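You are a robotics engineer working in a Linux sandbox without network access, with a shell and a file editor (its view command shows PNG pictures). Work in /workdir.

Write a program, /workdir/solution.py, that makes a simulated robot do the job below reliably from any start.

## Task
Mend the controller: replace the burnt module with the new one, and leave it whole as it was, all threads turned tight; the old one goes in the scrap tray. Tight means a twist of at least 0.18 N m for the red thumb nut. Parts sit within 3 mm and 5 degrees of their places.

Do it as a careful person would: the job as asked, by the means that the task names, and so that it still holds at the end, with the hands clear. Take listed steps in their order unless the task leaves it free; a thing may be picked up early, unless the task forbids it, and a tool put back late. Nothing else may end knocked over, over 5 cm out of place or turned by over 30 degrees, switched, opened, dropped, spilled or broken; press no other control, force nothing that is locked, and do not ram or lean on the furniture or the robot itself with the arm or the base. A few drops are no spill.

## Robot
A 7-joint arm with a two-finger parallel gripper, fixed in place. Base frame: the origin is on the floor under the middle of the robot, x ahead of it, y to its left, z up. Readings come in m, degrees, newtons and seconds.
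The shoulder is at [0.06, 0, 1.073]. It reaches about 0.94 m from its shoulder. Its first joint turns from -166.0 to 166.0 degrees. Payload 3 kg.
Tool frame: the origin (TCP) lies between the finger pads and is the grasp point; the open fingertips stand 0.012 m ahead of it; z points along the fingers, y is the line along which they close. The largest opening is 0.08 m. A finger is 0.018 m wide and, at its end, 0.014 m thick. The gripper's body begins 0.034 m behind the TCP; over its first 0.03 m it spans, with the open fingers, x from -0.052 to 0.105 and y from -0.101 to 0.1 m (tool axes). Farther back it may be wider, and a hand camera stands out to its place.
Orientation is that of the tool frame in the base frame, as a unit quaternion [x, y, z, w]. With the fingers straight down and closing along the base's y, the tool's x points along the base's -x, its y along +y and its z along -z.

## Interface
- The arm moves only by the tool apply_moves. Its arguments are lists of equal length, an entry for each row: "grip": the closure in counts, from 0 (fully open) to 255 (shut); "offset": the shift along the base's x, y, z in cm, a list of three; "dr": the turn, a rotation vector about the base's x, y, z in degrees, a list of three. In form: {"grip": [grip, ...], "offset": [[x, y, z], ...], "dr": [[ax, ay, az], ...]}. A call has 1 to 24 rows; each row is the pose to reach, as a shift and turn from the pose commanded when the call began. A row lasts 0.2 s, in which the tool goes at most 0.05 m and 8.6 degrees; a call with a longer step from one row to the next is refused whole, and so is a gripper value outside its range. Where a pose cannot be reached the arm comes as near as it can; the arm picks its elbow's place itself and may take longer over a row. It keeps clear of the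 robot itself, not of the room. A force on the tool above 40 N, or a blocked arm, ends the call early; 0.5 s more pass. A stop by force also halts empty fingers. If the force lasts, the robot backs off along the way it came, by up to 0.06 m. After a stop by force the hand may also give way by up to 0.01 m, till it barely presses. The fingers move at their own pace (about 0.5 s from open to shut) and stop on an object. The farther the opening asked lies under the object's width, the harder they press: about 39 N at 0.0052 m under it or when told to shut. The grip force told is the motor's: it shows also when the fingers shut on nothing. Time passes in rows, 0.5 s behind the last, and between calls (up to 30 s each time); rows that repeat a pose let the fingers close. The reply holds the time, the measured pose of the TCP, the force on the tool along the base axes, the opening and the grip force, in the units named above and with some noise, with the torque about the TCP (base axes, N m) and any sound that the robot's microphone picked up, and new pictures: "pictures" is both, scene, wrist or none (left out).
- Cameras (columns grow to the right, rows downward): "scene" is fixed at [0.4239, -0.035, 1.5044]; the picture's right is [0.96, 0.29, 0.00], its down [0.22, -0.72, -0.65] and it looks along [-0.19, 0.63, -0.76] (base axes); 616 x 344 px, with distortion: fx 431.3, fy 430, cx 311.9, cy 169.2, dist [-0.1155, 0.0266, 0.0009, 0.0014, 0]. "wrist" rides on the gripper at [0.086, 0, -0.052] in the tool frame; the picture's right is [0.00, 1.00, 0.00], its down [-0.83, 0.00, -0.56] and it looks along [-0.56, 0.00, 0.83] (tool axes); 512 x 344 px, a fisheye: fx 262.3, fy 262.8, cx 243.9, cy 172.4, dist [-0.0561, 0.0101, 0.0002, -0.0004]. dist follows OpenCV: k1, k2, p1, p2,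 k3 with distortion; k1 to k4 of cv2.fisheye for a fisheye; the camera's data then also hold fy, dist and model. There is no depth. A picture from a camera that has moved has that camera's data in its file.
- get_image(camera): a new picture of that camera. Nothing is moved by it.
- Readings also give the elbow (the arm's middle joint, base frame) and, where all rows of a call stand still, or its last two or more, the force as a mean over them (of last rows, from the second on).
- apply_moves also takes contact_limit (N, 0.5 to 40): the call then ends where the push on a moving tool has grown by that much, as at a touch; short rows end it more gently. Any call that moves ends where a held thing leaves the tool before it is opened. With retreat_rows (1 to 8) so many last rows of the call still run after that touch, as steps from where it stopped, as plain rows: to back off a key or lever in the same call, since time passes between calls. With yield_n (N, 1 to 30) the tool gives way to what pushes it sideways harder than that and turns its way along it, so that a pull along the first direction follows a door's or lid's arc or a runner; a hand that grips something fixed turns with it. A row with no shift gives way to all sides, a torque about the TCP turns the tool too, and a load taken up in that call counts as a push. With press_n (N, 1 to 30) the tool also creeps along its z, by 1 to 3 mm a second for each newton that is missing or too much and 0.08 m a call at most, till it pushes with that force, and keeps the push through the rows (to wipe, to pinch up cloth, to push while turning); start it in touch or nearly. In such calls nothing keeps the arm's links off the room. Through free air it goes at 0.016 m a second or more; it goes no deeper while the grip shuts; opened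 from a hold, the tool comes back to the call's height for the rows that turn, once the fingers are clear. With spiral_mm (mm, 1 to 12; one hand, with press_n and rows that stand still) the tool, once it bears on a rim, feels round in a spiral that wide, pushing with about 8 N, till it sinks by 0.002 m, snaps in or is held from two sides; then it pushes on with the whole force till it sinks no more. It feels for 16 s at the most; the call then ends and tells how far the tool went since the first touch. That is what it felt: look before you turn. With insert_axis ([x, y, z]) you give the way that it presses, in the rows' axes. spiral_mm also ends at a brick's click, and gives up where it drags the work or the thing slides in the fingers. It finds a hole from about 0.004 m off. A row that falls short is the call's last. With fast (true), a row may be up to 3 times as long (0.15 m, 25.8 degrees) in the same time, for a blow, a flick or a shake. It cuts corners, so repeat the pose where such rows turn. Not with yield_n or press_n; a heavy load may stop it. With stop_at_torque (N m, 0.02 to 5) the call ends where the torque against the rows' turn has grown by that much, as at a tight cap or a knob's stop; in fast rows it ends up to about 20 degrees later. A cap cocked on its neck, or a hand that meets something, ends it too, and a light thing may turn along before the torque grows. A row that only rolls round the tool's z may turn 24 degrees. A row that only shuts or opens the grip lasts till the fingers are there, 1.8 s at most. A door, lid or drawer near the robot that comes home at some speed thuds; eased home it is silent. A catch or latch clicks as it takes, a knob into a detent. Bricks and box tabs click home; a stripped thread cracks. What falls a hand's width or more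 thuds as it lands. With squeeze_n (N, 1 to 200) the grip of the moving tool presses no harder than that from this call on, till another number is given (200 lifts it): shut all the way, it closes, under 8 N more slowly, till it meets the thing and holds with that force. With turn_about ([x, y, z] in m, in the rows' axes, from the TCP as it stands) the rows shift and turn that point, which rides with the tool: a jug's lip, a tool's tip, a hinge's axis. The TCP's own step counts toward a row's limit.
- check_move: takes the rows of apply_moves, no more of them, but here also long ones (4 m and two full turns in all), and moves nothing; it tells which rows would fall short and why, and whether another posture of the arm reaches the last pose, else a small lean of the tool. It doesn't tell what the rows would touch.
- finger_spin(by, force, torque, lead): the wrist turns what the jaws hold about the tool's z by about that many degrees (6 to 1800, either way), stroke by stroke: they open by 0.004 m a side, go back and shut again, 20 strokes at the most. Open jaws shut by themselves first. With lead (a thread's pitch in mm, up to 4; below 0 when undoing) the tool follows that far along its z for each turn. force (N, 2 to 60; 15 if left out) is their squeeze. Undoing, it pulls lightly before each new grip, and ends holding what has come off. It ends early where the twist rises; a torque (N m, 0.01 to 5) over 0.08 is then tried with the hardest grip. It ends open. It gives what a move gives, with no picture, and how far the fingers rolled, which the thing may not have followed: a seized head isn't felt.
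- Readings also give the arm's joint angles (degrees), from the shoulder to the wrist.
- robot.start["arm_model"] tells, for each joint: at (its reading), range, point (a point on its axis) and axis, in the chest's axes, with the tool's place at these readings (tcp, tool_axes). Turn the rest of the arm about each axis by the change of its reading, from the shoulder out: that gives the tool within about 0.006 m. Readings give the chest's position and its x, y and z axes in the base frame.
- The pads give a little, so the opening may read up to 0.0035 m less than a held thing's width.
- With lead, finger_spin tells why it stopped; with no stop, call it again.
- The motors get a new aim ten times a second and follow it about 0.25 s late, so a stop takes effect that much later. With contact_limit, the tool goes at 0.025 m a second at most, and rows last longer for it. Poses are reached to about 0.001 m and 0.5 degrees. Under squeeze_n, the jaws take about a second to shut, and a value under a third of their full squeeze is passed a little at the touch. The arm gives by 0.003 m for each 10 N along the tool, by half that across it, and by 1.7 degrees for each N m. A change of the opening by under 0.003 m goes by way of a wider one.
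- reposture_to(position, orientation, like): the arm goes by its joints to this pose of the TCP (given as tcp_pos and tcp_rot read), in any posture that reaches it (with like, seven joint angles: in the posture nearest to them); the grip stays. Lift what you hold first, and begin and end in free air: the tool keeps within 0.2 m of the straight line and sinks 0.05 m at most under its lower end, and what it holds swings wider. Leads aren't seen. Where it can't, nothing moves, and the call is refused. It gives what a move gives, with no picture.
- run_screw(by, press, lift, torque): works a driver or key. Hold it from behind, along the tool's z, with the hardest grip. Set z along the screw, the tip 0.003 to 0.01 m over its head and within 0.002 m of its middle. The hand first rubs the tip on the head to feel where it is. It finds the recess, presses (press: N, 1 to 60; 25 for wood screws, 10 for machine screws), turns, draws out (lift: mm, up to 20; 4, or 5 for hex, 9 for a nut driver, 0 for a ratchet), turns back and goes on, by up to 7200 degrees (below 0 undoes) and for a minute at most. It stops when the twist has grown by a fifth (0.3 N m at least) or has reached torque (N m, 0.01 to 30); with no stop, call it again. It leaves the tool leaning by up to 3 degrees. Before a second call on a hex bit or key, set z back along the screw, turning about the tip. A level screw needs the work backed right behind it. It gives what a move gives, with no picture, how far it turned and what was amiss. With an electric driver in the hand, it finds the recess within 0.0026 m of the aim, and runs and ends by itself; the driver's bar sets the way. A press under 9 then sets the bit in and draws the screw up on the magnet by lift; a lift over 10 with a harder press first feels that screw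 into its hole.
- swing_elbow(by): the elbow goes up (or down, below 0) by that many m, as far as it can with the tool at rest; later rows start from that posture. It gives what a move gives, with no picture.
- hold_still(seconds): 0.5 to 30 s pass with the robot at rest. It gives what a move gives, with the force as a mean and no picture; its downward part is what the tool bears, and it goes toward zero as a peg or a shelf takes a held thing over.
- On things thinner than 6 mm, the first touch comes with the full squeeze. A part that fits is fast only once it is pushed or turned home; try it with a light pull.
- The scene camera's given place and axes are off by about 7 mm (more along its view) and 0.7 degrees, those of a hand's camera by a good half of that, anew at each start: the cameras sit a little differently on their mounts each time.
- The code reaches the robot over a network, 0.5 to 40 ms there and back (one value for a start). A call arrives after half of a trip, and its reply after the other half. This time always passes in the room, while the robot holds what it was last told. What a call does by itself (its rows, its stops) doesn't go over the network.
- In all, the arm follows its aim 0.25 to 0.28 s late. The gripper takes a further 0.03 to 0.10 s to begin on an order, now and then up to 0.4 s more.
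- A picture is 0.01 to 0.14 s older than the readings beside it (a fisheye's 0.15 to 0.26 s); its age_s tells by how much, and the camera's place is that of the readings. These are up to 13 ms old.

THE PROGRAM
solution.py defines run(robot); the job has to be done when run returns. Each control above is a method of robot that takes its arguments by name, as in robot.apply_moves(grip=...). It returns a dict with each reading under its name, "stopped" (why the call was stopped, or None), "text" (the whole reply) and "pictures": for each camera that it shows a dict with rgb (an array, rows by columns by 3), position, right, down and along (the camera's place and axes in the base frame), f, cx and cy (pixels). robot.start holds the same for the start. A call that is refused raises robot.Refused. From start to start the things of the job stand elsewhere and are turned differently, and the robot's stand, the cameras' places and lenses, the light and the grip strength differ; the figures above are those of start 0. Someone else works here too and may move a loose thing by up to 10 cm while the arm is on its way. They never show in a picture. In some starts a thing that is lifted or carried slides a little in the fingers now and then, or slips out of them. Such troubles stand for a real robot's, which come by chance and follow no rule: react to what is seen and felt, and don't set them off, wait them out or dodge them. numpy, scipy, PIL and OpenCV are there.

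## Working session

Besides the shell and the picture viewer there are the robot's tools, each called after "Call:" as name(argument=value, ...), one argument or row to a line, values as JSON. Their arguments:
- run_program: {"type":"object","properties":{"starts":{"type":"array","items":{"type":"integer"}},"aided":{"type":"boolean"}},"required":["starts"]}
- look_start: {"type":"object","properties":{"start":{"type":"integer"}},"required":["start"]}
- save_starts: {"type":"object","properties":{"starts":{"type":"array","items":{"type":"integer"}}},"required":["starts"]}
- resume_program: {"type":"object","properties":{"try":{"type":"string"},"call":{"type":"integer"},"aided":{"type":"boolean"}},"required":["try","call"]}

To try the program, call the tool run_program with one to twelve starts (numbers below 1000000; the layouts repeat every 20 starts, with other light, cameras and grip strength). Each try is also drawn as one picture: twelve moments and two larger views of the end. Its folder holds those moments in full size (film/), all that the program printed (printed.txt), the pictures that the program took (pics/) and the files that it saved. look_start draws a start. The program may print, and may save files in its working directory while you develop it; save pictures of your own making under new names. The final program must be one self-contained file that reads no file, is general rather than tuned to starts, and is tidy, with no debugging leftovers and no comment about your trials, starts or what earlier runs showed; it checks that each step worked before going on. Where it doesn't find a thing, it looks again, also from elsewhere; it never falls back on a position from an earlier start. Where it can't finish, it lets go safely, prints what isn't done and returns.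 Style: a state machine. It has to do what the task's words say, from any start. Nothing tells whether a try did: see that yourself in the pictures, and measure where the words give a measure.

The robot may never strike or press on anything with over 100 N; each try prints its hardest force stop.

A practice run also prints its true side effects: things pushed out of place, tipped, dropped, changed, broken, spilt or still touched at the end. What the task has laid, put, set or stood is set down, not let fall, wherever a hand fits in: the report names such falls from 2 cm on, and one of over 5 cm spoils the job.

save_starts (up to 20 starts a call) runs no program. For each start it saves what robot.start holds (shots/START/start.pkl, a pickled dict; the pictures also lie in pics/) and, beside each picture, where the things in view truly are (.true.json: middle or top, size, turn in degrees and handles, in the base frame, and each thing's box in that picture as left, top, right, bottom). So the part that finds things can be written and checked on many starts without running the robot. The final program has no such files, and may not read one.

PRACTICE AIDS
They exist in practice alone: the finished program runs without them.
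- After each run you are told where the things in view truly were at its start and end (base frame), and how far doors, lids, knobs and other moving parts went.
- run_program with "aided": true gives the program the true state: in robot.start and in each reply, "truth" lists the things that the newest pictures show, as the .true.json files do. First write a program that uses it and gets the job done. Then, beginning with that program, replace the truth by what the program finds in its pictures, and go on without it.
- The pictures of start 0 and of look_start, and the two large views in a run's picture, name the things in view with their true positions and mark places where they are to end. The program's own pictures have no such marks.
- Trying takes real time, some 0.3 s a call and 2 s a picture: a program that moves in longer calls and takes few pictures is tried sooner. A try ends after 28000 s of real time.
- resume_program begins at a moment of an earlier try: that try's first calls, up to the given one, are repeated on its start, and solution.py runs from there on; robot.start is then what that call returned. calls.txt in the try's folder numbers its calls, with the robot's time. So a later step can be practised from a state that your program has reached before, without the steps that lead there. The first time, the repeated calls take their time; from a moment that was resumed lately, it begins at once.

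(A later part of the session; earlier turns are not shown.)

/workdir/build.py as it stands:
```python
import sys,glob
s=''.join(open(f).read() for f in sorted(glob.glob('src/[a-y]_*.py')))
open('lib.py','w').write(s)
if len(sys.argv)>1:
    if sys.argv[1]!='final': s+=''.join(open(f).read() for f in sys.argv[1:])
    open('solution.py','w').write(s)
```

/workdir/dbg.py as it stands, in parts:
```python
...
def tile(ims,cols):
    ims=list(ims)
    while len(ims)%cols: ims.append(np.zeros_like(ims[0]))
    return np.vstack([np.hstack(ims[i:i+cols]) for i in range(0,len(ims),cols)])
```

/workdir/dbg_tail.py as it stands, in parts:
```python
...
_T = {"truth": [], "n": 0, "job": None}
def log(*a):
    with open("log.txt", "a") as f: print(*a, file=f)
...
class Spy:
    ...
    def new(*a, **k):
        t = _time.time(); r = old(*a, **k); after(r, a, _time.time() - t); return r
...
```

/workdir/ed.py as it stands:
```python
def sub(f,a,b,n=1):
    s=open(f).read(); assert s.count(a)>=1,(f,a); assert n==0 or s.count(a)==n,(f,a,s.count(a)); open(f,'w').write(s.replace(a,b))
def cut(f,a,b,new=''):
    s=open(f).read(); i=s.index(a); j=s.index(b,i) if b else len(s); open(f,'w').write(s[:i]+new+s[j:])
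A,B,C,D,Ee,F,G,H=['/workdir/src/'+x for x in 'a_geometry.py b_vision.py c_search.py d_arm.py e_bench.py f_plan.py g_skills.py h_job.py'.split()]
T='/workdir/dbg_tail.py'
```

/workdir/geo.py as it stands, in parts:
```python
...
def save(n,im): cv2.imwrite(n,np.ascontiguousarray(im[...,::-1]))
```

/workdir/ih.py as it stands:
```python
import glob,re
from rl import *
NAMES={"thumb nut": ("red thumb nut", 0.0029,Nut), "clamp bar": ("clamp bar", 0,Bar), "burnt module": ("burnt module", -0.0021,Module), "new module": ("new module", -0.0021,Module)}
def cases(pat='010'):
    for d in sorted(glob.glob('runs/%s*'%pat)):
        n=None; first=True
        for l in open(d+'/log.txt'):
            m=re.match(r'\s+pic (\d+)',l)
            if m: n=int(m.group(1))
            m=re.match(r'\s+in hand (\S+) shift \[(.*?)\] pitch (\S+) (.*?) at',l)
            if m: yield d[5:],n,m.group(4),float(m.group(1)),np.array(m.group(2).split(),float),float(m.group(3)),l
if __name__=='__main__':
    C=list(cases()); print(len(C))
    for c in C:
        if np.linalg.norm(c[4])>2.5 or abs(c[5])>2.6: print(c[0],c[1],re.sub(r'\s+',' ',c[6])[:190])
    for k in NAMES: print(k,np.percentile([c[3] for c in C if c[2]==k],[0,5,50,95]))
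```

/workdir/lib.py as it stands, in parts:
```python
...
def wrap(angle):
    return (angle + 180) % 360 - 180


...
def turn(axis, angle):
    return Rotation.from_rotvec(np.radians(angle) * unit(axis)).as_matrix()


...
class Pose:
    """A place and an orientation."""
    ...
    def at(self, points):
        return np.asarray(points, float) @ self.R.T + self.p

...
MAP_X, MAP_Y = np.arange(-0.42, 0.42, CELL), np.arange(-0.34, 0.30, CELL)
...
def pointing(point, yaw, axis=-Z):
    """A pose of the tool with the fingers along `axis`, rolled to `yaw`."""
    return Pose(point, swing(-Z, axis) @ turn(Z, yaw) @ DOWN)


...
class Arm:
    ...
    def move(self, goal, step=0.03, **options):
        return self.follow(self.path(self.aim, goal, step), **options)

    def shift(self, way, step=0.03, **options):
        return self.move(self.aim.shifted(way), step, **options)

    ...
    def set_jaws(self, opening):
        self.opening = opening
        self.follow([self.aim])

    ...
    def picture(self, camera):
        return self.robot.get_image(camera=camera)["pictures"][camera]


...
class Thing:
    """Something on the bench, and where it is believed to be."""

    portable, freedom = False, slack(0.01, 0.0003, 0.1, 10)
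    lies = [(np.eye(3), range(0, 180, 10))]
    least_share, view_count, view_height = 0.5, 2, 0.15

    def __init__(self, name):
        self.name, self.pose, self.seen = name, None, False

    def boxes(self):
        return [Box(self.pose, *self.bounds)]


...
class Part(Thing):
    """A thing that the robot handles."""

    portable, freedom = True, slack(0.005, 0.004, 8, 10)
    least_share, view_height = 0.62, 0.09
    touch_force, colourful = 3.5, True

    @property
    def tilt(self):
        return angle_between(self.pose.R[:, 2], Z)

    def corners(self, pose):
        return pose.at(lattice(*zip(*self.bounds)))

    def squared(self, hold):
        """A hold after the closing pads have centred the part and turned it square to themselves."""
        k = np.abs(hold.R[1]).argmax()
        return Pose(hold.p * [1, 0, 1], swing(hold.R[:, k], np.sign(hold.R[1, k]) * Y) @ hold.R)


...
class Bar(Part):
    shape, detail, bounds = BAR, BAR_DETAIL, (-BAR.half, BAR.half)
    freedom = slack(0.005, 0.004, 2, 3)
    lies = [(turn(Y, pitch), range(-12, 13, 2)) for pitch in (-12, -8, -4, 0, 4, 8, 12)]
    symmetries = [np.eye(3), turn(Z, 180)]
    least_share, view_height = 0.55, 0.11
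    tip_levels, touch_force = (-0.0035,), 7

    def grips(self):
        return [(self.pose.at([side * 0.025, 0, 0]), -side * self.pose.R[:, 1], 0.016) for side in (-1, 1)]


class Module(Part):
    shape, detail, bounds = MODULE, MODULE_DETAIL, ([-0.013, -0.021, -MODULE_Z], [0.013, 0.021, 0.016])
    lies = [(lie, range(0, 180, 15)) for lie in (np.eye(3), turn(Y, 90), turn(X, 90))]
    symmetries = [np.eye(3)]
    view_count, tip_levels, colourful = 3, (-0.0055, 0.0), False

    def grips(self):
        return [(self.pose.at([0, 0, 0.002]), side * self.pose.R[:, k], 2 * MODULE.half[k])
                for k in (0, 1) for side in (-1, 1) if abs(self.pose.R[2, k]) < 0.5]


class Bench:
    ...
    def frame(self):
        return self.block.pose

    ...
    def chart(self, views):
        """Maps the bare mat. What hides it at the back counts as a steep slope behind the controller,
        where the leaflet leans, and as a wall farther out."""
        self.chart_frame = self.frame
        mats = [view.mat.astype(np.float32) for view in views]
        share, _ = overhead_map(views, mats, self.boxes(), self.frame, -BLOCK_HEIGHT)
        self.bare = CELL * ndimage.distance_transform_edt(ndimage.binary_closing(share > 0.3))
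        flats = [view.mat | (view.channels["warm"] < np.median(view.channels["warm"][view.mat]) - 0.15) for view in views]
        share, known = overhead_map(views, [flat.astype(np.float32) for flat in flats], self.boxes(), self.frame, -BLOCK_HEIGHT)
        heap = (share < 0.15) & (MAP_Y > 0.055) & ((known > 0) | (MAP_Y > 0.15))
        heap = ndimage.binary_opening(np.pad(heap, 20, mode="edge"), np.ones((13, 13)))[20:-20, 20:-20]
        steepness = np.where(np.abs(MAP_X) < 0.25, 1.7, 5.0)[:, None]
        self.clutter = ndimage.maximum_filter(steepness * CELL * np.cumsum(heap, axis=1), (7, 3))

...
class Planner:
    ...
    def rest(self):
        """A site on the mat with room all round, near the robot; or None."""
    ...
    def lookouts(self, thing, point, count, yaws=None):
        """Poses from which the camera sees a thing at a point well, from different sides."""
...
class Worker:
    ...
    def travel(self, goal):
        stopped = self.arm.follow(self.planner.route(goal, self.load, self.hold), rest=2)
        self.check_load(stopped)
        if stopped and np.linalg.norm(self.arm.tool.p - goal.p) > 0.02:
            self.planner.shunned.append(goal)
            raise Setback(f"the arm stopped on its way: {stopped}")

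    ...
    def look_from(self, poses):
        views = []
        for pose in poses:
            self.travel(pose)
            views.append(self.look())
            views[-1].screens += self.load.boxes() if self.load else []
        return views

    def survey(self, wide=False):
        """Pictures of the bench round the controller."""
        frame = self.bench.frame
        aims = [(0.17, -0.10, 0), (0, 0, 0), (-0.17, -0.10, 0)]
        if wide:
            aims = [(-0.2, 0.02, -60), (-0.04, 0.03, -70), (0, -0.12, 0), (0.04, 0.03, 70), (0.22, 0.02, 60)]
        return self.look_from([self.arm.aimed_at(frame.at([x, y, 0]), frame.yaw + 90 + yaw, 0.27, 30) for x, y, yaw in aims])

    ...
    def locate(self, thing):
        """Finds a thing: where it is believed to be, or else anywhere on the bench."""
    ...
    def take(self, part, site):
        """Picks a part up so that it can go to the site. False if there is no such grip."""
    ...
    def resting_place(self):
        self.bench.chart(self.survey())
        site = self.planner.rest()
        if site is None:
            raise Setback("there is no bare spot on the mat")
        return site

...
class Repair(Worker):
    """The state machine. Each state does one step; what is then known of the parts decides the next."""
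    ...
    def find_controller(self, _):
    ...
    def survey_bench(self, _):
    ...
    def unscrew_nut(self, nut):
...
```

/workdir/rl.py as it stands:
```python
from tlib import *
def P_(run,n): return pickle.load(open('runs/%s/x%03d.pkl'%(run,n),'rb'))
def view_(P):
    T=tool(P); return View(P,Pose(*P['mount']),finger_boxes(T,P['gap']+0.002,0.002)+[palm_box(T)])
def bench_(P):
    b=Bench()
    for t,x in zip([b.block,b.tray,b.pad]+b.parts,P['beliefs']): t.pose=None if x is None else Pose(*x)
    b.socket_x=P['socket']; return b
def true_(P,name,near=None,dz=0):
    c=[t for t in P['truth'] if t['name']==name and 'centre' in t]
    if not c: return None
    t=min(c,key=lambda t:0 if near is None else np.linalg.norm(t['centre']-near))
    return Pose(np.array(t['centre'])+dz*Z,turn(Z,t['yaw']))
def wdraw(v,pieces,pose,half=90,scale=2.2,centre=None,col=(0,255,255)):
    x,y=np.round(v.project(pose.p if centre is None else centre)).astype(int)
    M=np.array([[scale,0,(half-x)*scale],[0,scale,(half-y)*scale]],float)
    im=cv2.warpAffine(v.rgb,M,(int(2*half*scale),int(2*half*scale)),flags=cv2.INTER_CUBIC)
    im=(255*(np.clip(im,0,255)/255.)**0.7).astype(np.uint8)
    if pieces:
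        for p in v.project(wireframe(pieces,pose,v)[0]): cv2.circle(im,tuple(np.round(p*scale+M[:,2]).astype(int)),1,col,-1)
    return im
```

View /workdir/v/a.png

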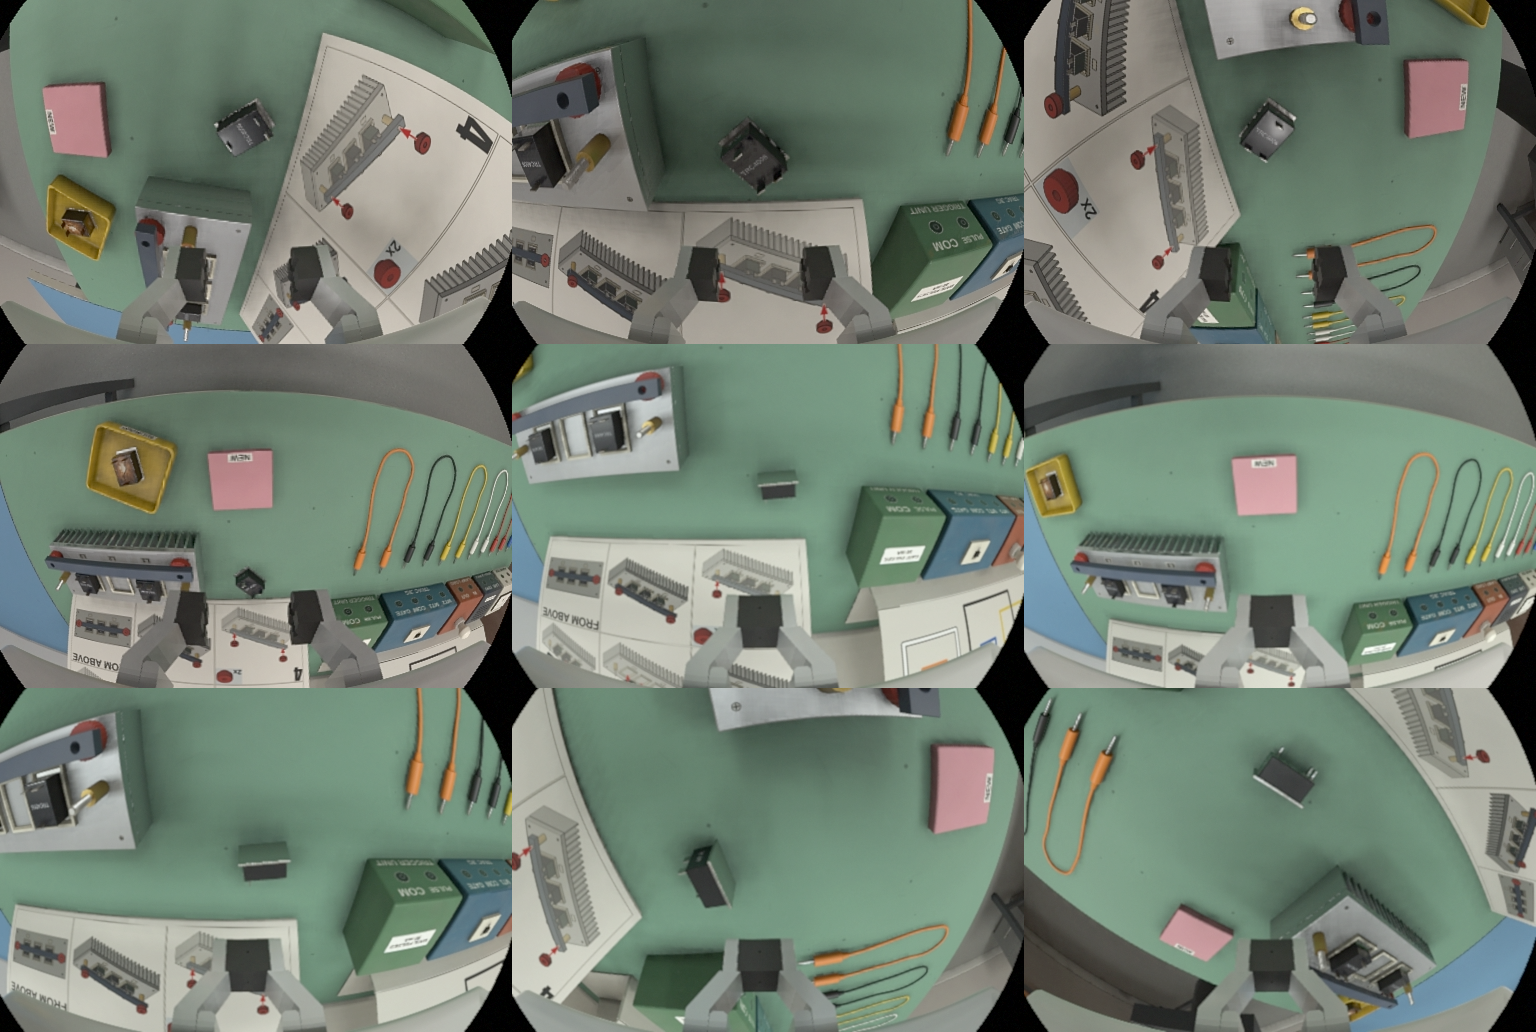

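```bash
cd /workdir && python - <<'EOF'
from ed import *
sub(Ee,"np.abs(MAP_X) < 0.25, 1.7","np.abs(MAP_X) < 0.30, 1.7")
sub(Ee,"    symmetries = [np.eye(3), turn(Z, 180)]\n","")
sub(Ee,"    symmetries = [np.eye(3)]\n    view_count","    view_count")
sub(Ee,"    touch_force, colourful = 3.5, True\n","    touch_force, colourful, symmetries = 3.5, True, [np.eye(3)]\n")
EOF
cat > data_tail.py <<'EOF'


# ===== drop data (not part of the final program) =====
import os, re
def _true(name, near):
    c = [t for t in _T["truth"] if t["name"] == name and "centre" in t]
    return min(c, key=lambda t: np.linalg.norm(t["centre"] - near)) if c else None
def run(robot):
    log("CWD", os.getcwd())
    rng = np.random.default_rng(int(robot.start["pictures"]["scene"]["rgb"].sum()))
    job = _T["job"] = Repair(Spy(robot)); b, arm = job.bench, job.arm
    job.find_controller(None); job.survey_bench(None); job.locate(b.tray); job.locate(b.new)
    spot = b.frame.at(job.planner.rest().seat.p)
    def shoot(part, name):
        n0 = _T["n"]; job.survey(); arm.picture("scene")
        t = _true(name, spot)
        if t is None: return None
        job.look_from(job.planner.lookouts(part, np.array(t["centre"]), 3))
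        t = _true(name, spot); log("CASE", name, n0, _T["n"], t); return t
    def drop(part):
        job.travel(pointing(spot + rng.uniform(0.04, 0.09) * Z, b.frame.yaw + 90 + rng.uniform(-50, 50), turn(b.frame.R[:, 0], -rng.uniform(0, 40)) @ -Z))
        job.load = None; part.pose = None; arm.set_jaws(0.07)
    def pick(t, width, turned):
        c = np.array(t["centre"]); c[2] = b.level + 0.0145
        yaw = min((t["yaw"] + turned + 90 * k for k in range(4)), key=lambda y: abs(wrap(y - b.frame.yaw - 90)))
        job.travel(pointing(c + 0.05 * Z, yaw)); arm.set_jaws(width); arm.move(pointing(c, yaw), 0.006, contact_limit=10); arm.set_jaws(0); arm.shift(0.03 * Z)
    try:
        job.take(b.new, job.resting_place())
        for k in range(7):
            drop(b.new); t = shoot(b.new, "new module")
            if t is None: break
            if k < 6: pick(t, 0.065, 0)
        t0 = np.array(t["centre"]); b.new.pose = Pose(t0)
        spot = b.frame.at(job.resting_place().seat.p)
        nut = min(b.nuts, key=lambda n: np.linalg.norm(n.pose.p - arm.shoulder)); job.unscrew_nut(nut)
        for k in range(8):
            drop(nut); t = shoot(nut, "red thumb nut")
            if t is None or t["centre"][2] > b.level + 0.03: break
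            pick(t, 0.05, 0)
    except Exception:
        log(traceback.format_exc())
EOF
python build.py dbg_tail.py data_tail.py && python -c "import solution"
```

```text
(no output)
```

Call:
run_program(
  starts=[4001,4103,4209,4311],
  aided=true,
)

```text
start 4001: the program ran to its end; ended at 732 s after 368 calls; force stops 1, the hardest at 40 N; side effects: switch nut2 is still touched; picture: runs/012_start4001/film.png
truly, at the start (base frame, m): power module middle [0.357, 0.668, 0.799], turned -45.0 degrees; new module middle [0.173, 0.744, 0.754], turned -79.0 degrees; power module middle [0.428, 0.598, 0.799], turned -45.0 degrees; clamp bar middle [0.392, 0.633, 0.81], turned -45.0 degrees; red thumb nut middle [0.323, 0.702, 0.822], turned -45.0 degrees; red thumb nut middle [0.462, 0.564, 0.822], turned -45.0 degrees; burnt module middle [0.392, 0.633, 0.799], turned -45.0 degrees; scrap tray top [0.334, 0.501, 0.744], turned 120.0 degrees; scrap tray middle [0.334, 0.501, 0.752], turned 120.0 degrees; heater controller block middle [0.392, 0.633, 0.782], turned -45.0 degrees
truly, at the end (base frame, m): power module middle [0.357, 0.668, 0.799], turned -45.0 degrees; new module middle [0.394, 0.349, 0.753], turned 32.0 degrees; power module middle [0.427, 0.597, 0.799], turned -45.0 degrees; clamp bar middle [0.392, 0.633, 0.81], turned -45.0 degrees; red thumb nut middle [0.323, 0.702, 0.822], turned -45.0 degrees; red thumb nut middle [0.474, 0.432, 0.779], turned 31.0 degrees; burnt module middle [0.392, 0.633, 0.799], turned -45.0 degrees; scrap tray top [0.334, 0.501, 0.744], turned 120.0 degrees; scrap tray middle [0.334, 0.501, 0.752], turned 120.0 degrees; heater controller block middle [0.392, 0.633, 0.782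], turned -45.0 degrees; leaflet middle [0.501, 0.805, 0.873], turned -56.0 degrees; pink foam pad middle [0.184, 0.665, 0.746], turned -42.0 degrees

start 4103: the program ran to its end; ended at 742 s after 366 calls; force stops 1, the hardest at 40 N; side effects: switch nut2 is still touched; picture: runs/012_start4103/film.png
truly, at the start (base frame, m): power module middle [0.392, 0.491, 0.799], turned -45.0 degrees; new module middle [0.178, 0.545, 0.76], turned 13.0 degrees; power module middle [0.463, 0.421, 0.799], turned -45.0 degrees; clamp bar middle [0.428, 0.456, 0.81], turned -45.0 degrees; red thumb nut middle [0.359, 0.525, 0.822], turned -45.0 degrees; red thumb nut middle [0.497, 0.387, 0.822], turned -45.0 degrees; burnt module middle [0.428, 0.456, 0.799], turned -45.0 degrees; scrap tray top [0.552, 0.291, 0.744], turned 122.0 degrees; scrap tray middle [0.552, 0.291, 0.752], turned 122.0 degrees; heater controller block middle [0.428, 0.456, 0.782], turned -45.0 degrees; pink foam pad middle [0.213, 0.496, 0.746], turned -74.0 degrees; leaflet middle [0.613, 0.651, 0.873], turned -38.0 degrees
truly, at the end (base frame, m): power module middle [0.392, 0.492, 0.799], turned -45.0 degrees; new module middle [0.282, 0.369, 0.754], turned 91.0 degrees; power module middle [0.463, 0.421, 0.799], turned -45.0 degrees; clamp bar middle [0.428, 0.456, 0.81], turned -45.0 degrees; red thumb nut middle [0.358, 0.526, 0.822], turned -45.0 degrees; red thumb nut middle [0.388, 0.22, 0.778], turned 152.0 degrees; burnt module middle [0.428, 0.456, 0.799], turned -45.0 degrees; scrap tray top [0.552, 0.291, 0.744], turned 122.0 degrees; scrap tray middle [0.552, 0.291, 0.752], turned 122.0 degrees; heater controller block middle [0.428, 0.456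, 0.782], turned -45.0 degrees; pink foam pad middle [0.213, 0.496, 0.746], turned -74.0 degrees

start 4209: the program ran to its end; ended at 824 s after 388 calls; force stops 1, the hardest at 40 N; side effects: switch nut2 is still touched; picture: runs/012_start4209/film.png
truly, at the start (base frame, m): power module middle [0.675, 0.42, 0.799], turned -90.0 degrees; new module middle [0.617, 0.57, 0.754], turned -149.0 degrees; power module middle [0.675, 0.32, 0.799], turned -90.0 degrees; clamp bar middle [0.675, 0.37, 0.81], turned -90.0 degrees; red thumb nut middle [0.675, 0.468, 0.822], turned -90.0 degrees; red thumb nut middle [0.675, 0.272, 0.822], turned -90.0 degrees; burnt module middle [0.675, 0.37, 0.799], turned -90.0 degrees; scrap tray top [0.531, 0.24, 0.744], turned -80.0 degrees; scrap tray middle [0.531, 0.24, 0.752], turned -80.0 degrees; pink foam pad middle [0.55, 0.54, 0.746], turned -87.0 degrees; heater controller block middle [0.675, 0.37, 0.782], turned -90.0 degrees
truly, at the end (base frame, m): power module middle [0.675, 0.42, 0.799], turned -90.0 degrees; new module middle [0.493, 0.404, 0.754], turned 89.0 degrees; power module middle [0.674, 0.32, 0.799], turned -90.0 degrees; clamp bar middle [0.675, 0.37, 0.81], turned -90.0 degrees; red thumb nut middle [0.675, 0.468, 0.822], turned -90.0 degrees; red thumb nut middle [0.501, 0.35, 0.778], turned 49.0 degrees; burnt module middle [0.674, 0.37, 0.799], turned -90.0 degrees; scrap tray top [0.531, 0.24, 0.744], turned -80.0 degrees; scrap tray middle [0.531, 0.24, 0.752], turned -80.0 degrees; heater controller block middle [0.674, 0.37, 0.782], turned -90.0 degrees; pink foam pad middle [0.55, 0.54, 0.746], turned -87.0 degrees; leaflet middle [0.854, 0.398, 0.873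], turned -88.0 degrees; orange lead middle [0.571, 0.74, 0.743]

start 4311: the program ran to its end; ended at 759 s after 368 calls; force stops 0; side effects: none; picture: runs/012_start4311/film.png
truly, at the start (base frame, m): power module middle [0.357, 0.598, 0.799], turned -45.0 degrees; new module middle [0.245, 0.532, 0.754], turned -42.0 degrees; power module middle [0.428, 0.527, 0.799], turned -45.0 degrees; clamp bar middle [0.392, 0.562, 0.81], turned -45.0 degrees; red thumb nut middle [0.323, 0.631, 0.822], turned -45.0 degrees; red thumb nut middle [0.462, 0.493, 0.822], turned -45.0 degrees; burnt module middle [0.392, 0.562, 0.799], turned -45.0 degrees; scrap tray top [0.37, 0.381, 0.744], turned -62.0 degrees; scrap tray middle [0.37, 0.381, 0.752], turned -62.0 degrees; heater controller block middle [0.392, 0.562, 0.782], turned -45.0 degrees
truly, at the end (base frame, m): power module middle [0.357, 0.598, 0.799], turned -45.0 degrees; new module middle [0.28, 0.453, 0.753], turned -137.0 degrees; power module middle [0.428, 0.527, 0.799], turned -45.0 degrees; clamp bar middle [0.392, 0.562, 0.81], turned -45.0 degrees; red thumb nut middle [0.323, 0.631, 0.822], turned -45.0 degrees; red thumb nut middle [0.496, 0.383, 0.747], turned -161.0 degrees; burnt module middle [0.392, 0.562, 0.799], turned -45.0 degrees; scrap tray top [0.37, 0.381, 0.744], turned -62.0 degrees; scrap tray middle [0.37, 0.381, 0.752], turned -62.0 degrees; heater controller block middle [0.392, 0.562, 0.782], turned -45.0 degrees; leaflet middle [0.529, 0.765, 0.873], turned -34.0 degrees; pink foam pad middle [0.184, 0.594, 0.746], turned -42.0 degrees
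```

```bash
cd /workdir; for d in runs/012*; do grep -h CWD $d/log.txt; grep CASE $d/log.txt | sed -E "s/\{'name.*'centre': //; s/'size[^]]*\],//; s/'box.*//" | cut -c1-130; grep -B2 -i "exceed\|above 40\|too large\|force on the tool was" $d/log.txt | cut -c1-260 | head -4; done
```

```text
CWD /workdir/runs/012_start4001
CASE new module 22 29 [0.408, 0.366, 0.754],  'yaw': -142.0, 'tilt': 0, 'foot_top_z': [0.74, 0.768]}
CASE new module 29 36 [0.395, 0.356, 0.754],  'yaw': -99.0, 'tilt': 0, 'foot_top_z': [0.74, 0.768]}
CASE new module 36 43 [0.385, 0.356, 0.754],  'yaw': -125.0, 'tilt': 0, 'foot_top_z': [0.74, 0.768]}
CASE new module 43 50 [0.379, 0.336, 0.753],  'yaw': 59.0, 'tilt': 93, 'foot_top_z': [0.739, 0.768]}
CASE new module 50 57 [0.407, 0.364, 0.753],  'yaw': 1.0, 'tilt': 93, 'foot_top_z': [0.739, 0.768]}
CASE new module 57 64 [0.396, 0.363, 0.753],  'yaw': 59.0, 'tilt': 93, 'foot_top_z': [0.739, 0.768]}
CASE new module 64 71 [0.394, 0.349, 0.753],  'yaw': 32.0, 'tilt': 93, 'foot_top_z': [0.739, 0.768]}
CASE red thumb nut 79 86 [0.447, 0.41, 0.747],  'yaw': 107.0, 'tilt': 180, 'foot_top_z': [0.74, 0.755]}
CASE red thumb nut 86 93 [0.469, 0.425, 0.747],  'yaw': 93.0, 'tilt': 180, 'foot_top_z': [0.74, 0.755]}
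CASE red thumb nut 93 100 [0.463, 0.421, 0.747],  'yaw': 86.0, 'tilt': 180, 'foot_top_z': [0.74, 0.755]}
CASE red thumb nut 100 107 [0.477, 0.436, 0.747],  'yaw': 86.0, 'tilt': 180, 'foot_top_z': [0.74, 0.755]}
CASE red thumb nut 107 114 [0.47, 0.428, 0.747],  'yaw': 63.0, 'tilt': 180, 'foot_top_z': [0.74, 0.755]}
CASE red thumb nut 114 121 [0.464, 0.421, 0.747],  'yaw': 74.0, 'tilt': 180, 'foot_top_z': [0.74, 0.755]}
CASE red thumb nut 121 128 [0.46, 0.417, 0.747],  'yaw': 12.0, 'tilt': 180, 'foot_top_z': [0.74, 0.755]}
CASE red thumb nut 128 135 [0.472, 0.43, 0.747],  'yaw': 31.0, 'tilt': 180, 'foot_top_z': [0.74, 0.755]}
CWD /workdir/runs/012_start4103
CASE new module 22 29 [0.276, 0.357, 0.754],  'yaw': -83.0, 'tilt': 0, 'foot_top_z': [0.74, 0.768]}
CASE new module 29 36 [0.281, 0.373, 0.754],  'yaw': -55.0, 'tilt': 0, 'foot_top_z': [0.74, 0.768]}
CASE new module 36 43 [0.275, 0.36, 0.754],  'yaw': -90.0, 'tilt': 0, 'foot_top_z': [0.74, 0.768]}
CASE new module 43 50 [0.281, 0.367, 0.754],  'yaw': -79.0, 'tilt': 0, 'foot_top_z': [0.74, 0.768]}
CASE new module 50 57 [0.284, 0.371, 0.754],  'yaw': 2.0, 'tilt': 0, 'foot_top_z': [0.74, 0.768]}
CASE new module 57 64 [0.28, 0.366, 0.754],  'yaw': 15.0, 'tilt': 0, 'foot_top_z': [0.74, 0.768]}
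CASE new module 64 71 [0.282, 0.369, 0.754],  'yaw': 91.0, 'tilt': 0, 'foot_top_z': [0.74, 0.768]}
CASE red thumb nut 80 87 [0.365, 0.227, 0.747],  'yaw': 11.0, 'tilt': 180, 'foot_top_z': [0.74, 0.755]}
CASE red thumb nut 87 94 [0.38, 0.267, 0.747],  'yaw': 53.0, 'tilt': 180, 'foot_top_z': [0.74, 0.755]}
CASE red thumb nut 94 101 [0.372, 0.26, 0.747],  'yaw': 44.0, 'tilt': 180, 'foot_top_z': [0.74, 0.755]}
CASE red thumb nut 101 108 [0.377, 0.264, 0.747],  'yaw': 76.0, 'tilt': 180, 'foot_top_z': [0.74, 0.755]}
CASE red thumb nut 108 115 [0.373, 0.261, 0.747],  'yaw': 29.0, 'tilt': 180, 'foot_top_z': [0.74, 0.755]}
CASE red thumb nut 115 122 [0.373, 0.259, 0.747],  'yaw': 69.0, 'tilt': 180, 'foot_top_z': [0.74, 0.755]}
CASE red thumb nut 122 129 [0.344, 0.233, 0.747],  'yaw': -128.0, 'tilt': 0, 'foot_top_z': [0.74, 0.755]}
CASE red thumb nut 129 136 [0.387, 0.22, 0.747],  'yaw': 152.0, 'tilt': 180, 'foot_top_z': [0.74, 0.755]}
CWD /workdir/runs/012_start4209
CASE new module 22 29 [0.479, 0.397, 0.754],  'yaw': -67.0, 'tilt': 0, 'foot_top_z': [0.74, 0.768]}
CASE new module 29 36 [0.512, 0.39, 0.754],  'yaw': -45.0, 'tilt': 0, 'foot_top_z': [0.74, 0.768]}
CASE new module 36 43 [0.514, 0.391, 0.754],  'yaw': 8.0, 'tilt': 0, 'foot_top_z': [0.74, 0.768]}
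CASE new module 43 50 [0.507, 0.384, 0.754],  'yaw': 48.0, 'tilt': 0, 'foot_top_z': [0.74, 0.768]}
CASE new module 50 57 [0.505, 0.388, 0.754],  'yaw': 67.0, 'tilt': 0, 'foot_top_z': [0.74, 0.768]}
CASE new module 57 64 [0.502, 0.385, 0.754],  'yaw': 78.0, 'tilt': 0, 'foot_top_z': [0.74, 0.768]}
CASE new module 64 71 [0.493, 0.404, 0.754],  'yaw': 89.0, 'tilt': 0, 'foot_top_z': [0.74, 0.768]}
CASE red thumb nut 79 86 [0.509, 0.347, 0.747],  'yaw': 68.0, 'tilt': 180, 'foot_top_z': [0.74, 0.755]}
CASE red thumb nut 86 93 [0.544, 0.352, 0.747],  'yaw': 46.0, 'tilt': 180, 'foot_top_z': [0.74, 0.755]}
CASE red thumb nut 93 100 [0.501, 0.35, 0.747],  'yaw': 72.0, 'tilt': 0, 'foot_top_z': [0.74, 0.755]}
CASE red thumb nut 100 107 [0.54, 0.348, 0.747],  'yaw': 95.0, 'tilt': 0, 'foot_top_z': [0.74, 0.755]}
CASE red thumb nut 107 114 [0.548, 0.349, 0.747],  'yaw': 104.0, 'tilt': 0, 'foot_top_z': [0.74, 0.755]}
CASE red thumb nut 114 121 [0.543, 0.35, 0.747],  'yaw': 18.0, 'tilt': 0, 'foot_top_z': [0.74, 0.755]}
CASE red thumb nut 121 128 [0.509, 0.348, 0.747],  'yaw': -175.0, 'tilt': 180, 'foot_top_z': [0.74, 0.755]}
CASE red thumb nut 128 135 [0.501, 0.35, 0.747],  'yaw': 49.0, 'tilt': 0, 'foot_top_z': [0.74, 0.755]}
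CWD /workdir/runs/012_start4311
CASE new module 22 29 [0.303, 0.474, 0.754],  'yaw': -3.0, 'tilt': 0, 'foot_top_z': [0.74, 0.768]}
CASE new module 29 36 [0.241, 0.543, 0.754],  'yaw': 1.0, 'tilt': 0, 'foot_top_z': [0.74, 0.768]}
CASE new module 36 43 [0.261, 0.442, 0.753],  'yaw': -171.0, 'tilt': 93, 'foot_top_z': [0.739, 0.768]}
CASE new module 43 50 [0.259, 0.452, 0.753],  'yaw': -169.0, 'tilt': 93, 'foot_top_z': [0.739, 0.768]}
CASE new module 50 57 [0.261, 0.482, 0.754],  'yaw': 21.0, 'tilt': 0, 'foot_top_z': [0.74, 0.768]}
CASE new module 57 64 [0.304, 0.476, 0.754],  'yaw': 17.0, 'tilt': 0, 'foot_top_z': [0.74, 0.768]}
CASE new module 64 71 [0.28, 0.453, 0.753],  'yaw': -137.0, 'tilt': 93, 'foot_top_z': [0.739, 0.768]}
CASE red thumb nut 79 86 [0.496, 0.383, 0.747],  'yaw': -161.0, 'tilt': 0, 'foot_top_z': [0.74, 0.755]}
CASE red thumb nut 86 93 [0.496, 0.383, 0.747],  'yaw': -161.0, 'tilt': 0, 'foot_top_z': [0.74, 0.755]}
CASE red thumb nut 93 100 [0.496, 0.383, 0.747],  'yaw': -161.0, 'tilt': 0, 'foot_top_z': [0.74, 0.755]}
CASE red thumb nut 100 107 [0.496, 0.383, 0.747],  'yaw': -161.0, 'tilt': 0, 'foot_top_z': [0.74, 0.755]}
CASE red thumb nut 107 114 [0.496, 0.383, 0.747],  'yaw': -161.0, 'tilt': 0, 'foot_top_z': [0.74, 0.755]}
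CASE red thumb nut 114 121 [0.496, 0.383, 0.747],  'yaw': -161.0, 'tilt': 0, 'foot_top_z': [0.74, 0.755]}
CASE red thumb nut 121 128 [0.496, 0.383, 0.747],  'yaw': -161.0, 'tilt': 0, 'foot_top_z': [0.74, 0.755]}
CASE red thumb nut 128 135 [0.496, 0.383, 0.747],  'yaw': -161.0, 'tilt': 0, 'foot_top_z': [0.74, 0.755]}
```

```bash
cd /workdir && grep -h "stopped in" runs/012*/log.txt | grep -v "as much as was asked" | cut -c1-280 | head; cat > w6.py <<'EOF'
from ih import *
import ast
def dcases(pat='012'):
    for d in sorted(glob.glob('runs/%s*'%pat)):
        for l in open(d+'/log.txt'):
            m=re.match(r'CASE (.*?) (\d+) (\d+) (\{.*)',l)
            if m: yield d[5:],m.group(1),int(m.group(2)),int(m.group(3)),ast.literal_eval(m.group(4))
if __name__=='__main__':
    ims=[]
    C=list(dcases())
    for c in [C[i] for i in (3,4,7,22,28,37,39,47,52)]:
        for n in range(c[3]-3,c[3]):
            P=P_(c[0],n); v=view_(P)
            ims.append(wdraw(v,None,Pose(c[4]['centre']),half=50,scale=2.1))
    save('v/a.png',tile(ims,9))
EOF
python w6.py
```

```text
      apply t=172 [ 189.7 -201.9  -29.8] yaw 10.0 lean 0.1 F [-6.1, -5.4, 18.5] gap 35.5/35 q7 8  stopped in row 1: the force on the tool passed its limit at 40 N (the readings are from after the stop); the commanded pose is now the measured one
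      apply t=266 [ -39.9 -169.   -30.9] yaw -29.9 lean 0.1 F [-0.2, 0.1, 1.2] gap 59.8/0 q7 60  stopped in row 1: the force on the tool passed its limit at 40 N (the readings are from after the stop); the commanded pose is now the measured one
      apply t=715 [  19.8 -120.2   11.6] yaw -49.1 lean 32.1 F [-0.8, -0.1, 0.6] gap 24.9/40 q7 74  stopped in row 5: the force on the tool passed its limit at 40 N (the readings are from after the stop); the commanded pose is now the measured one
```

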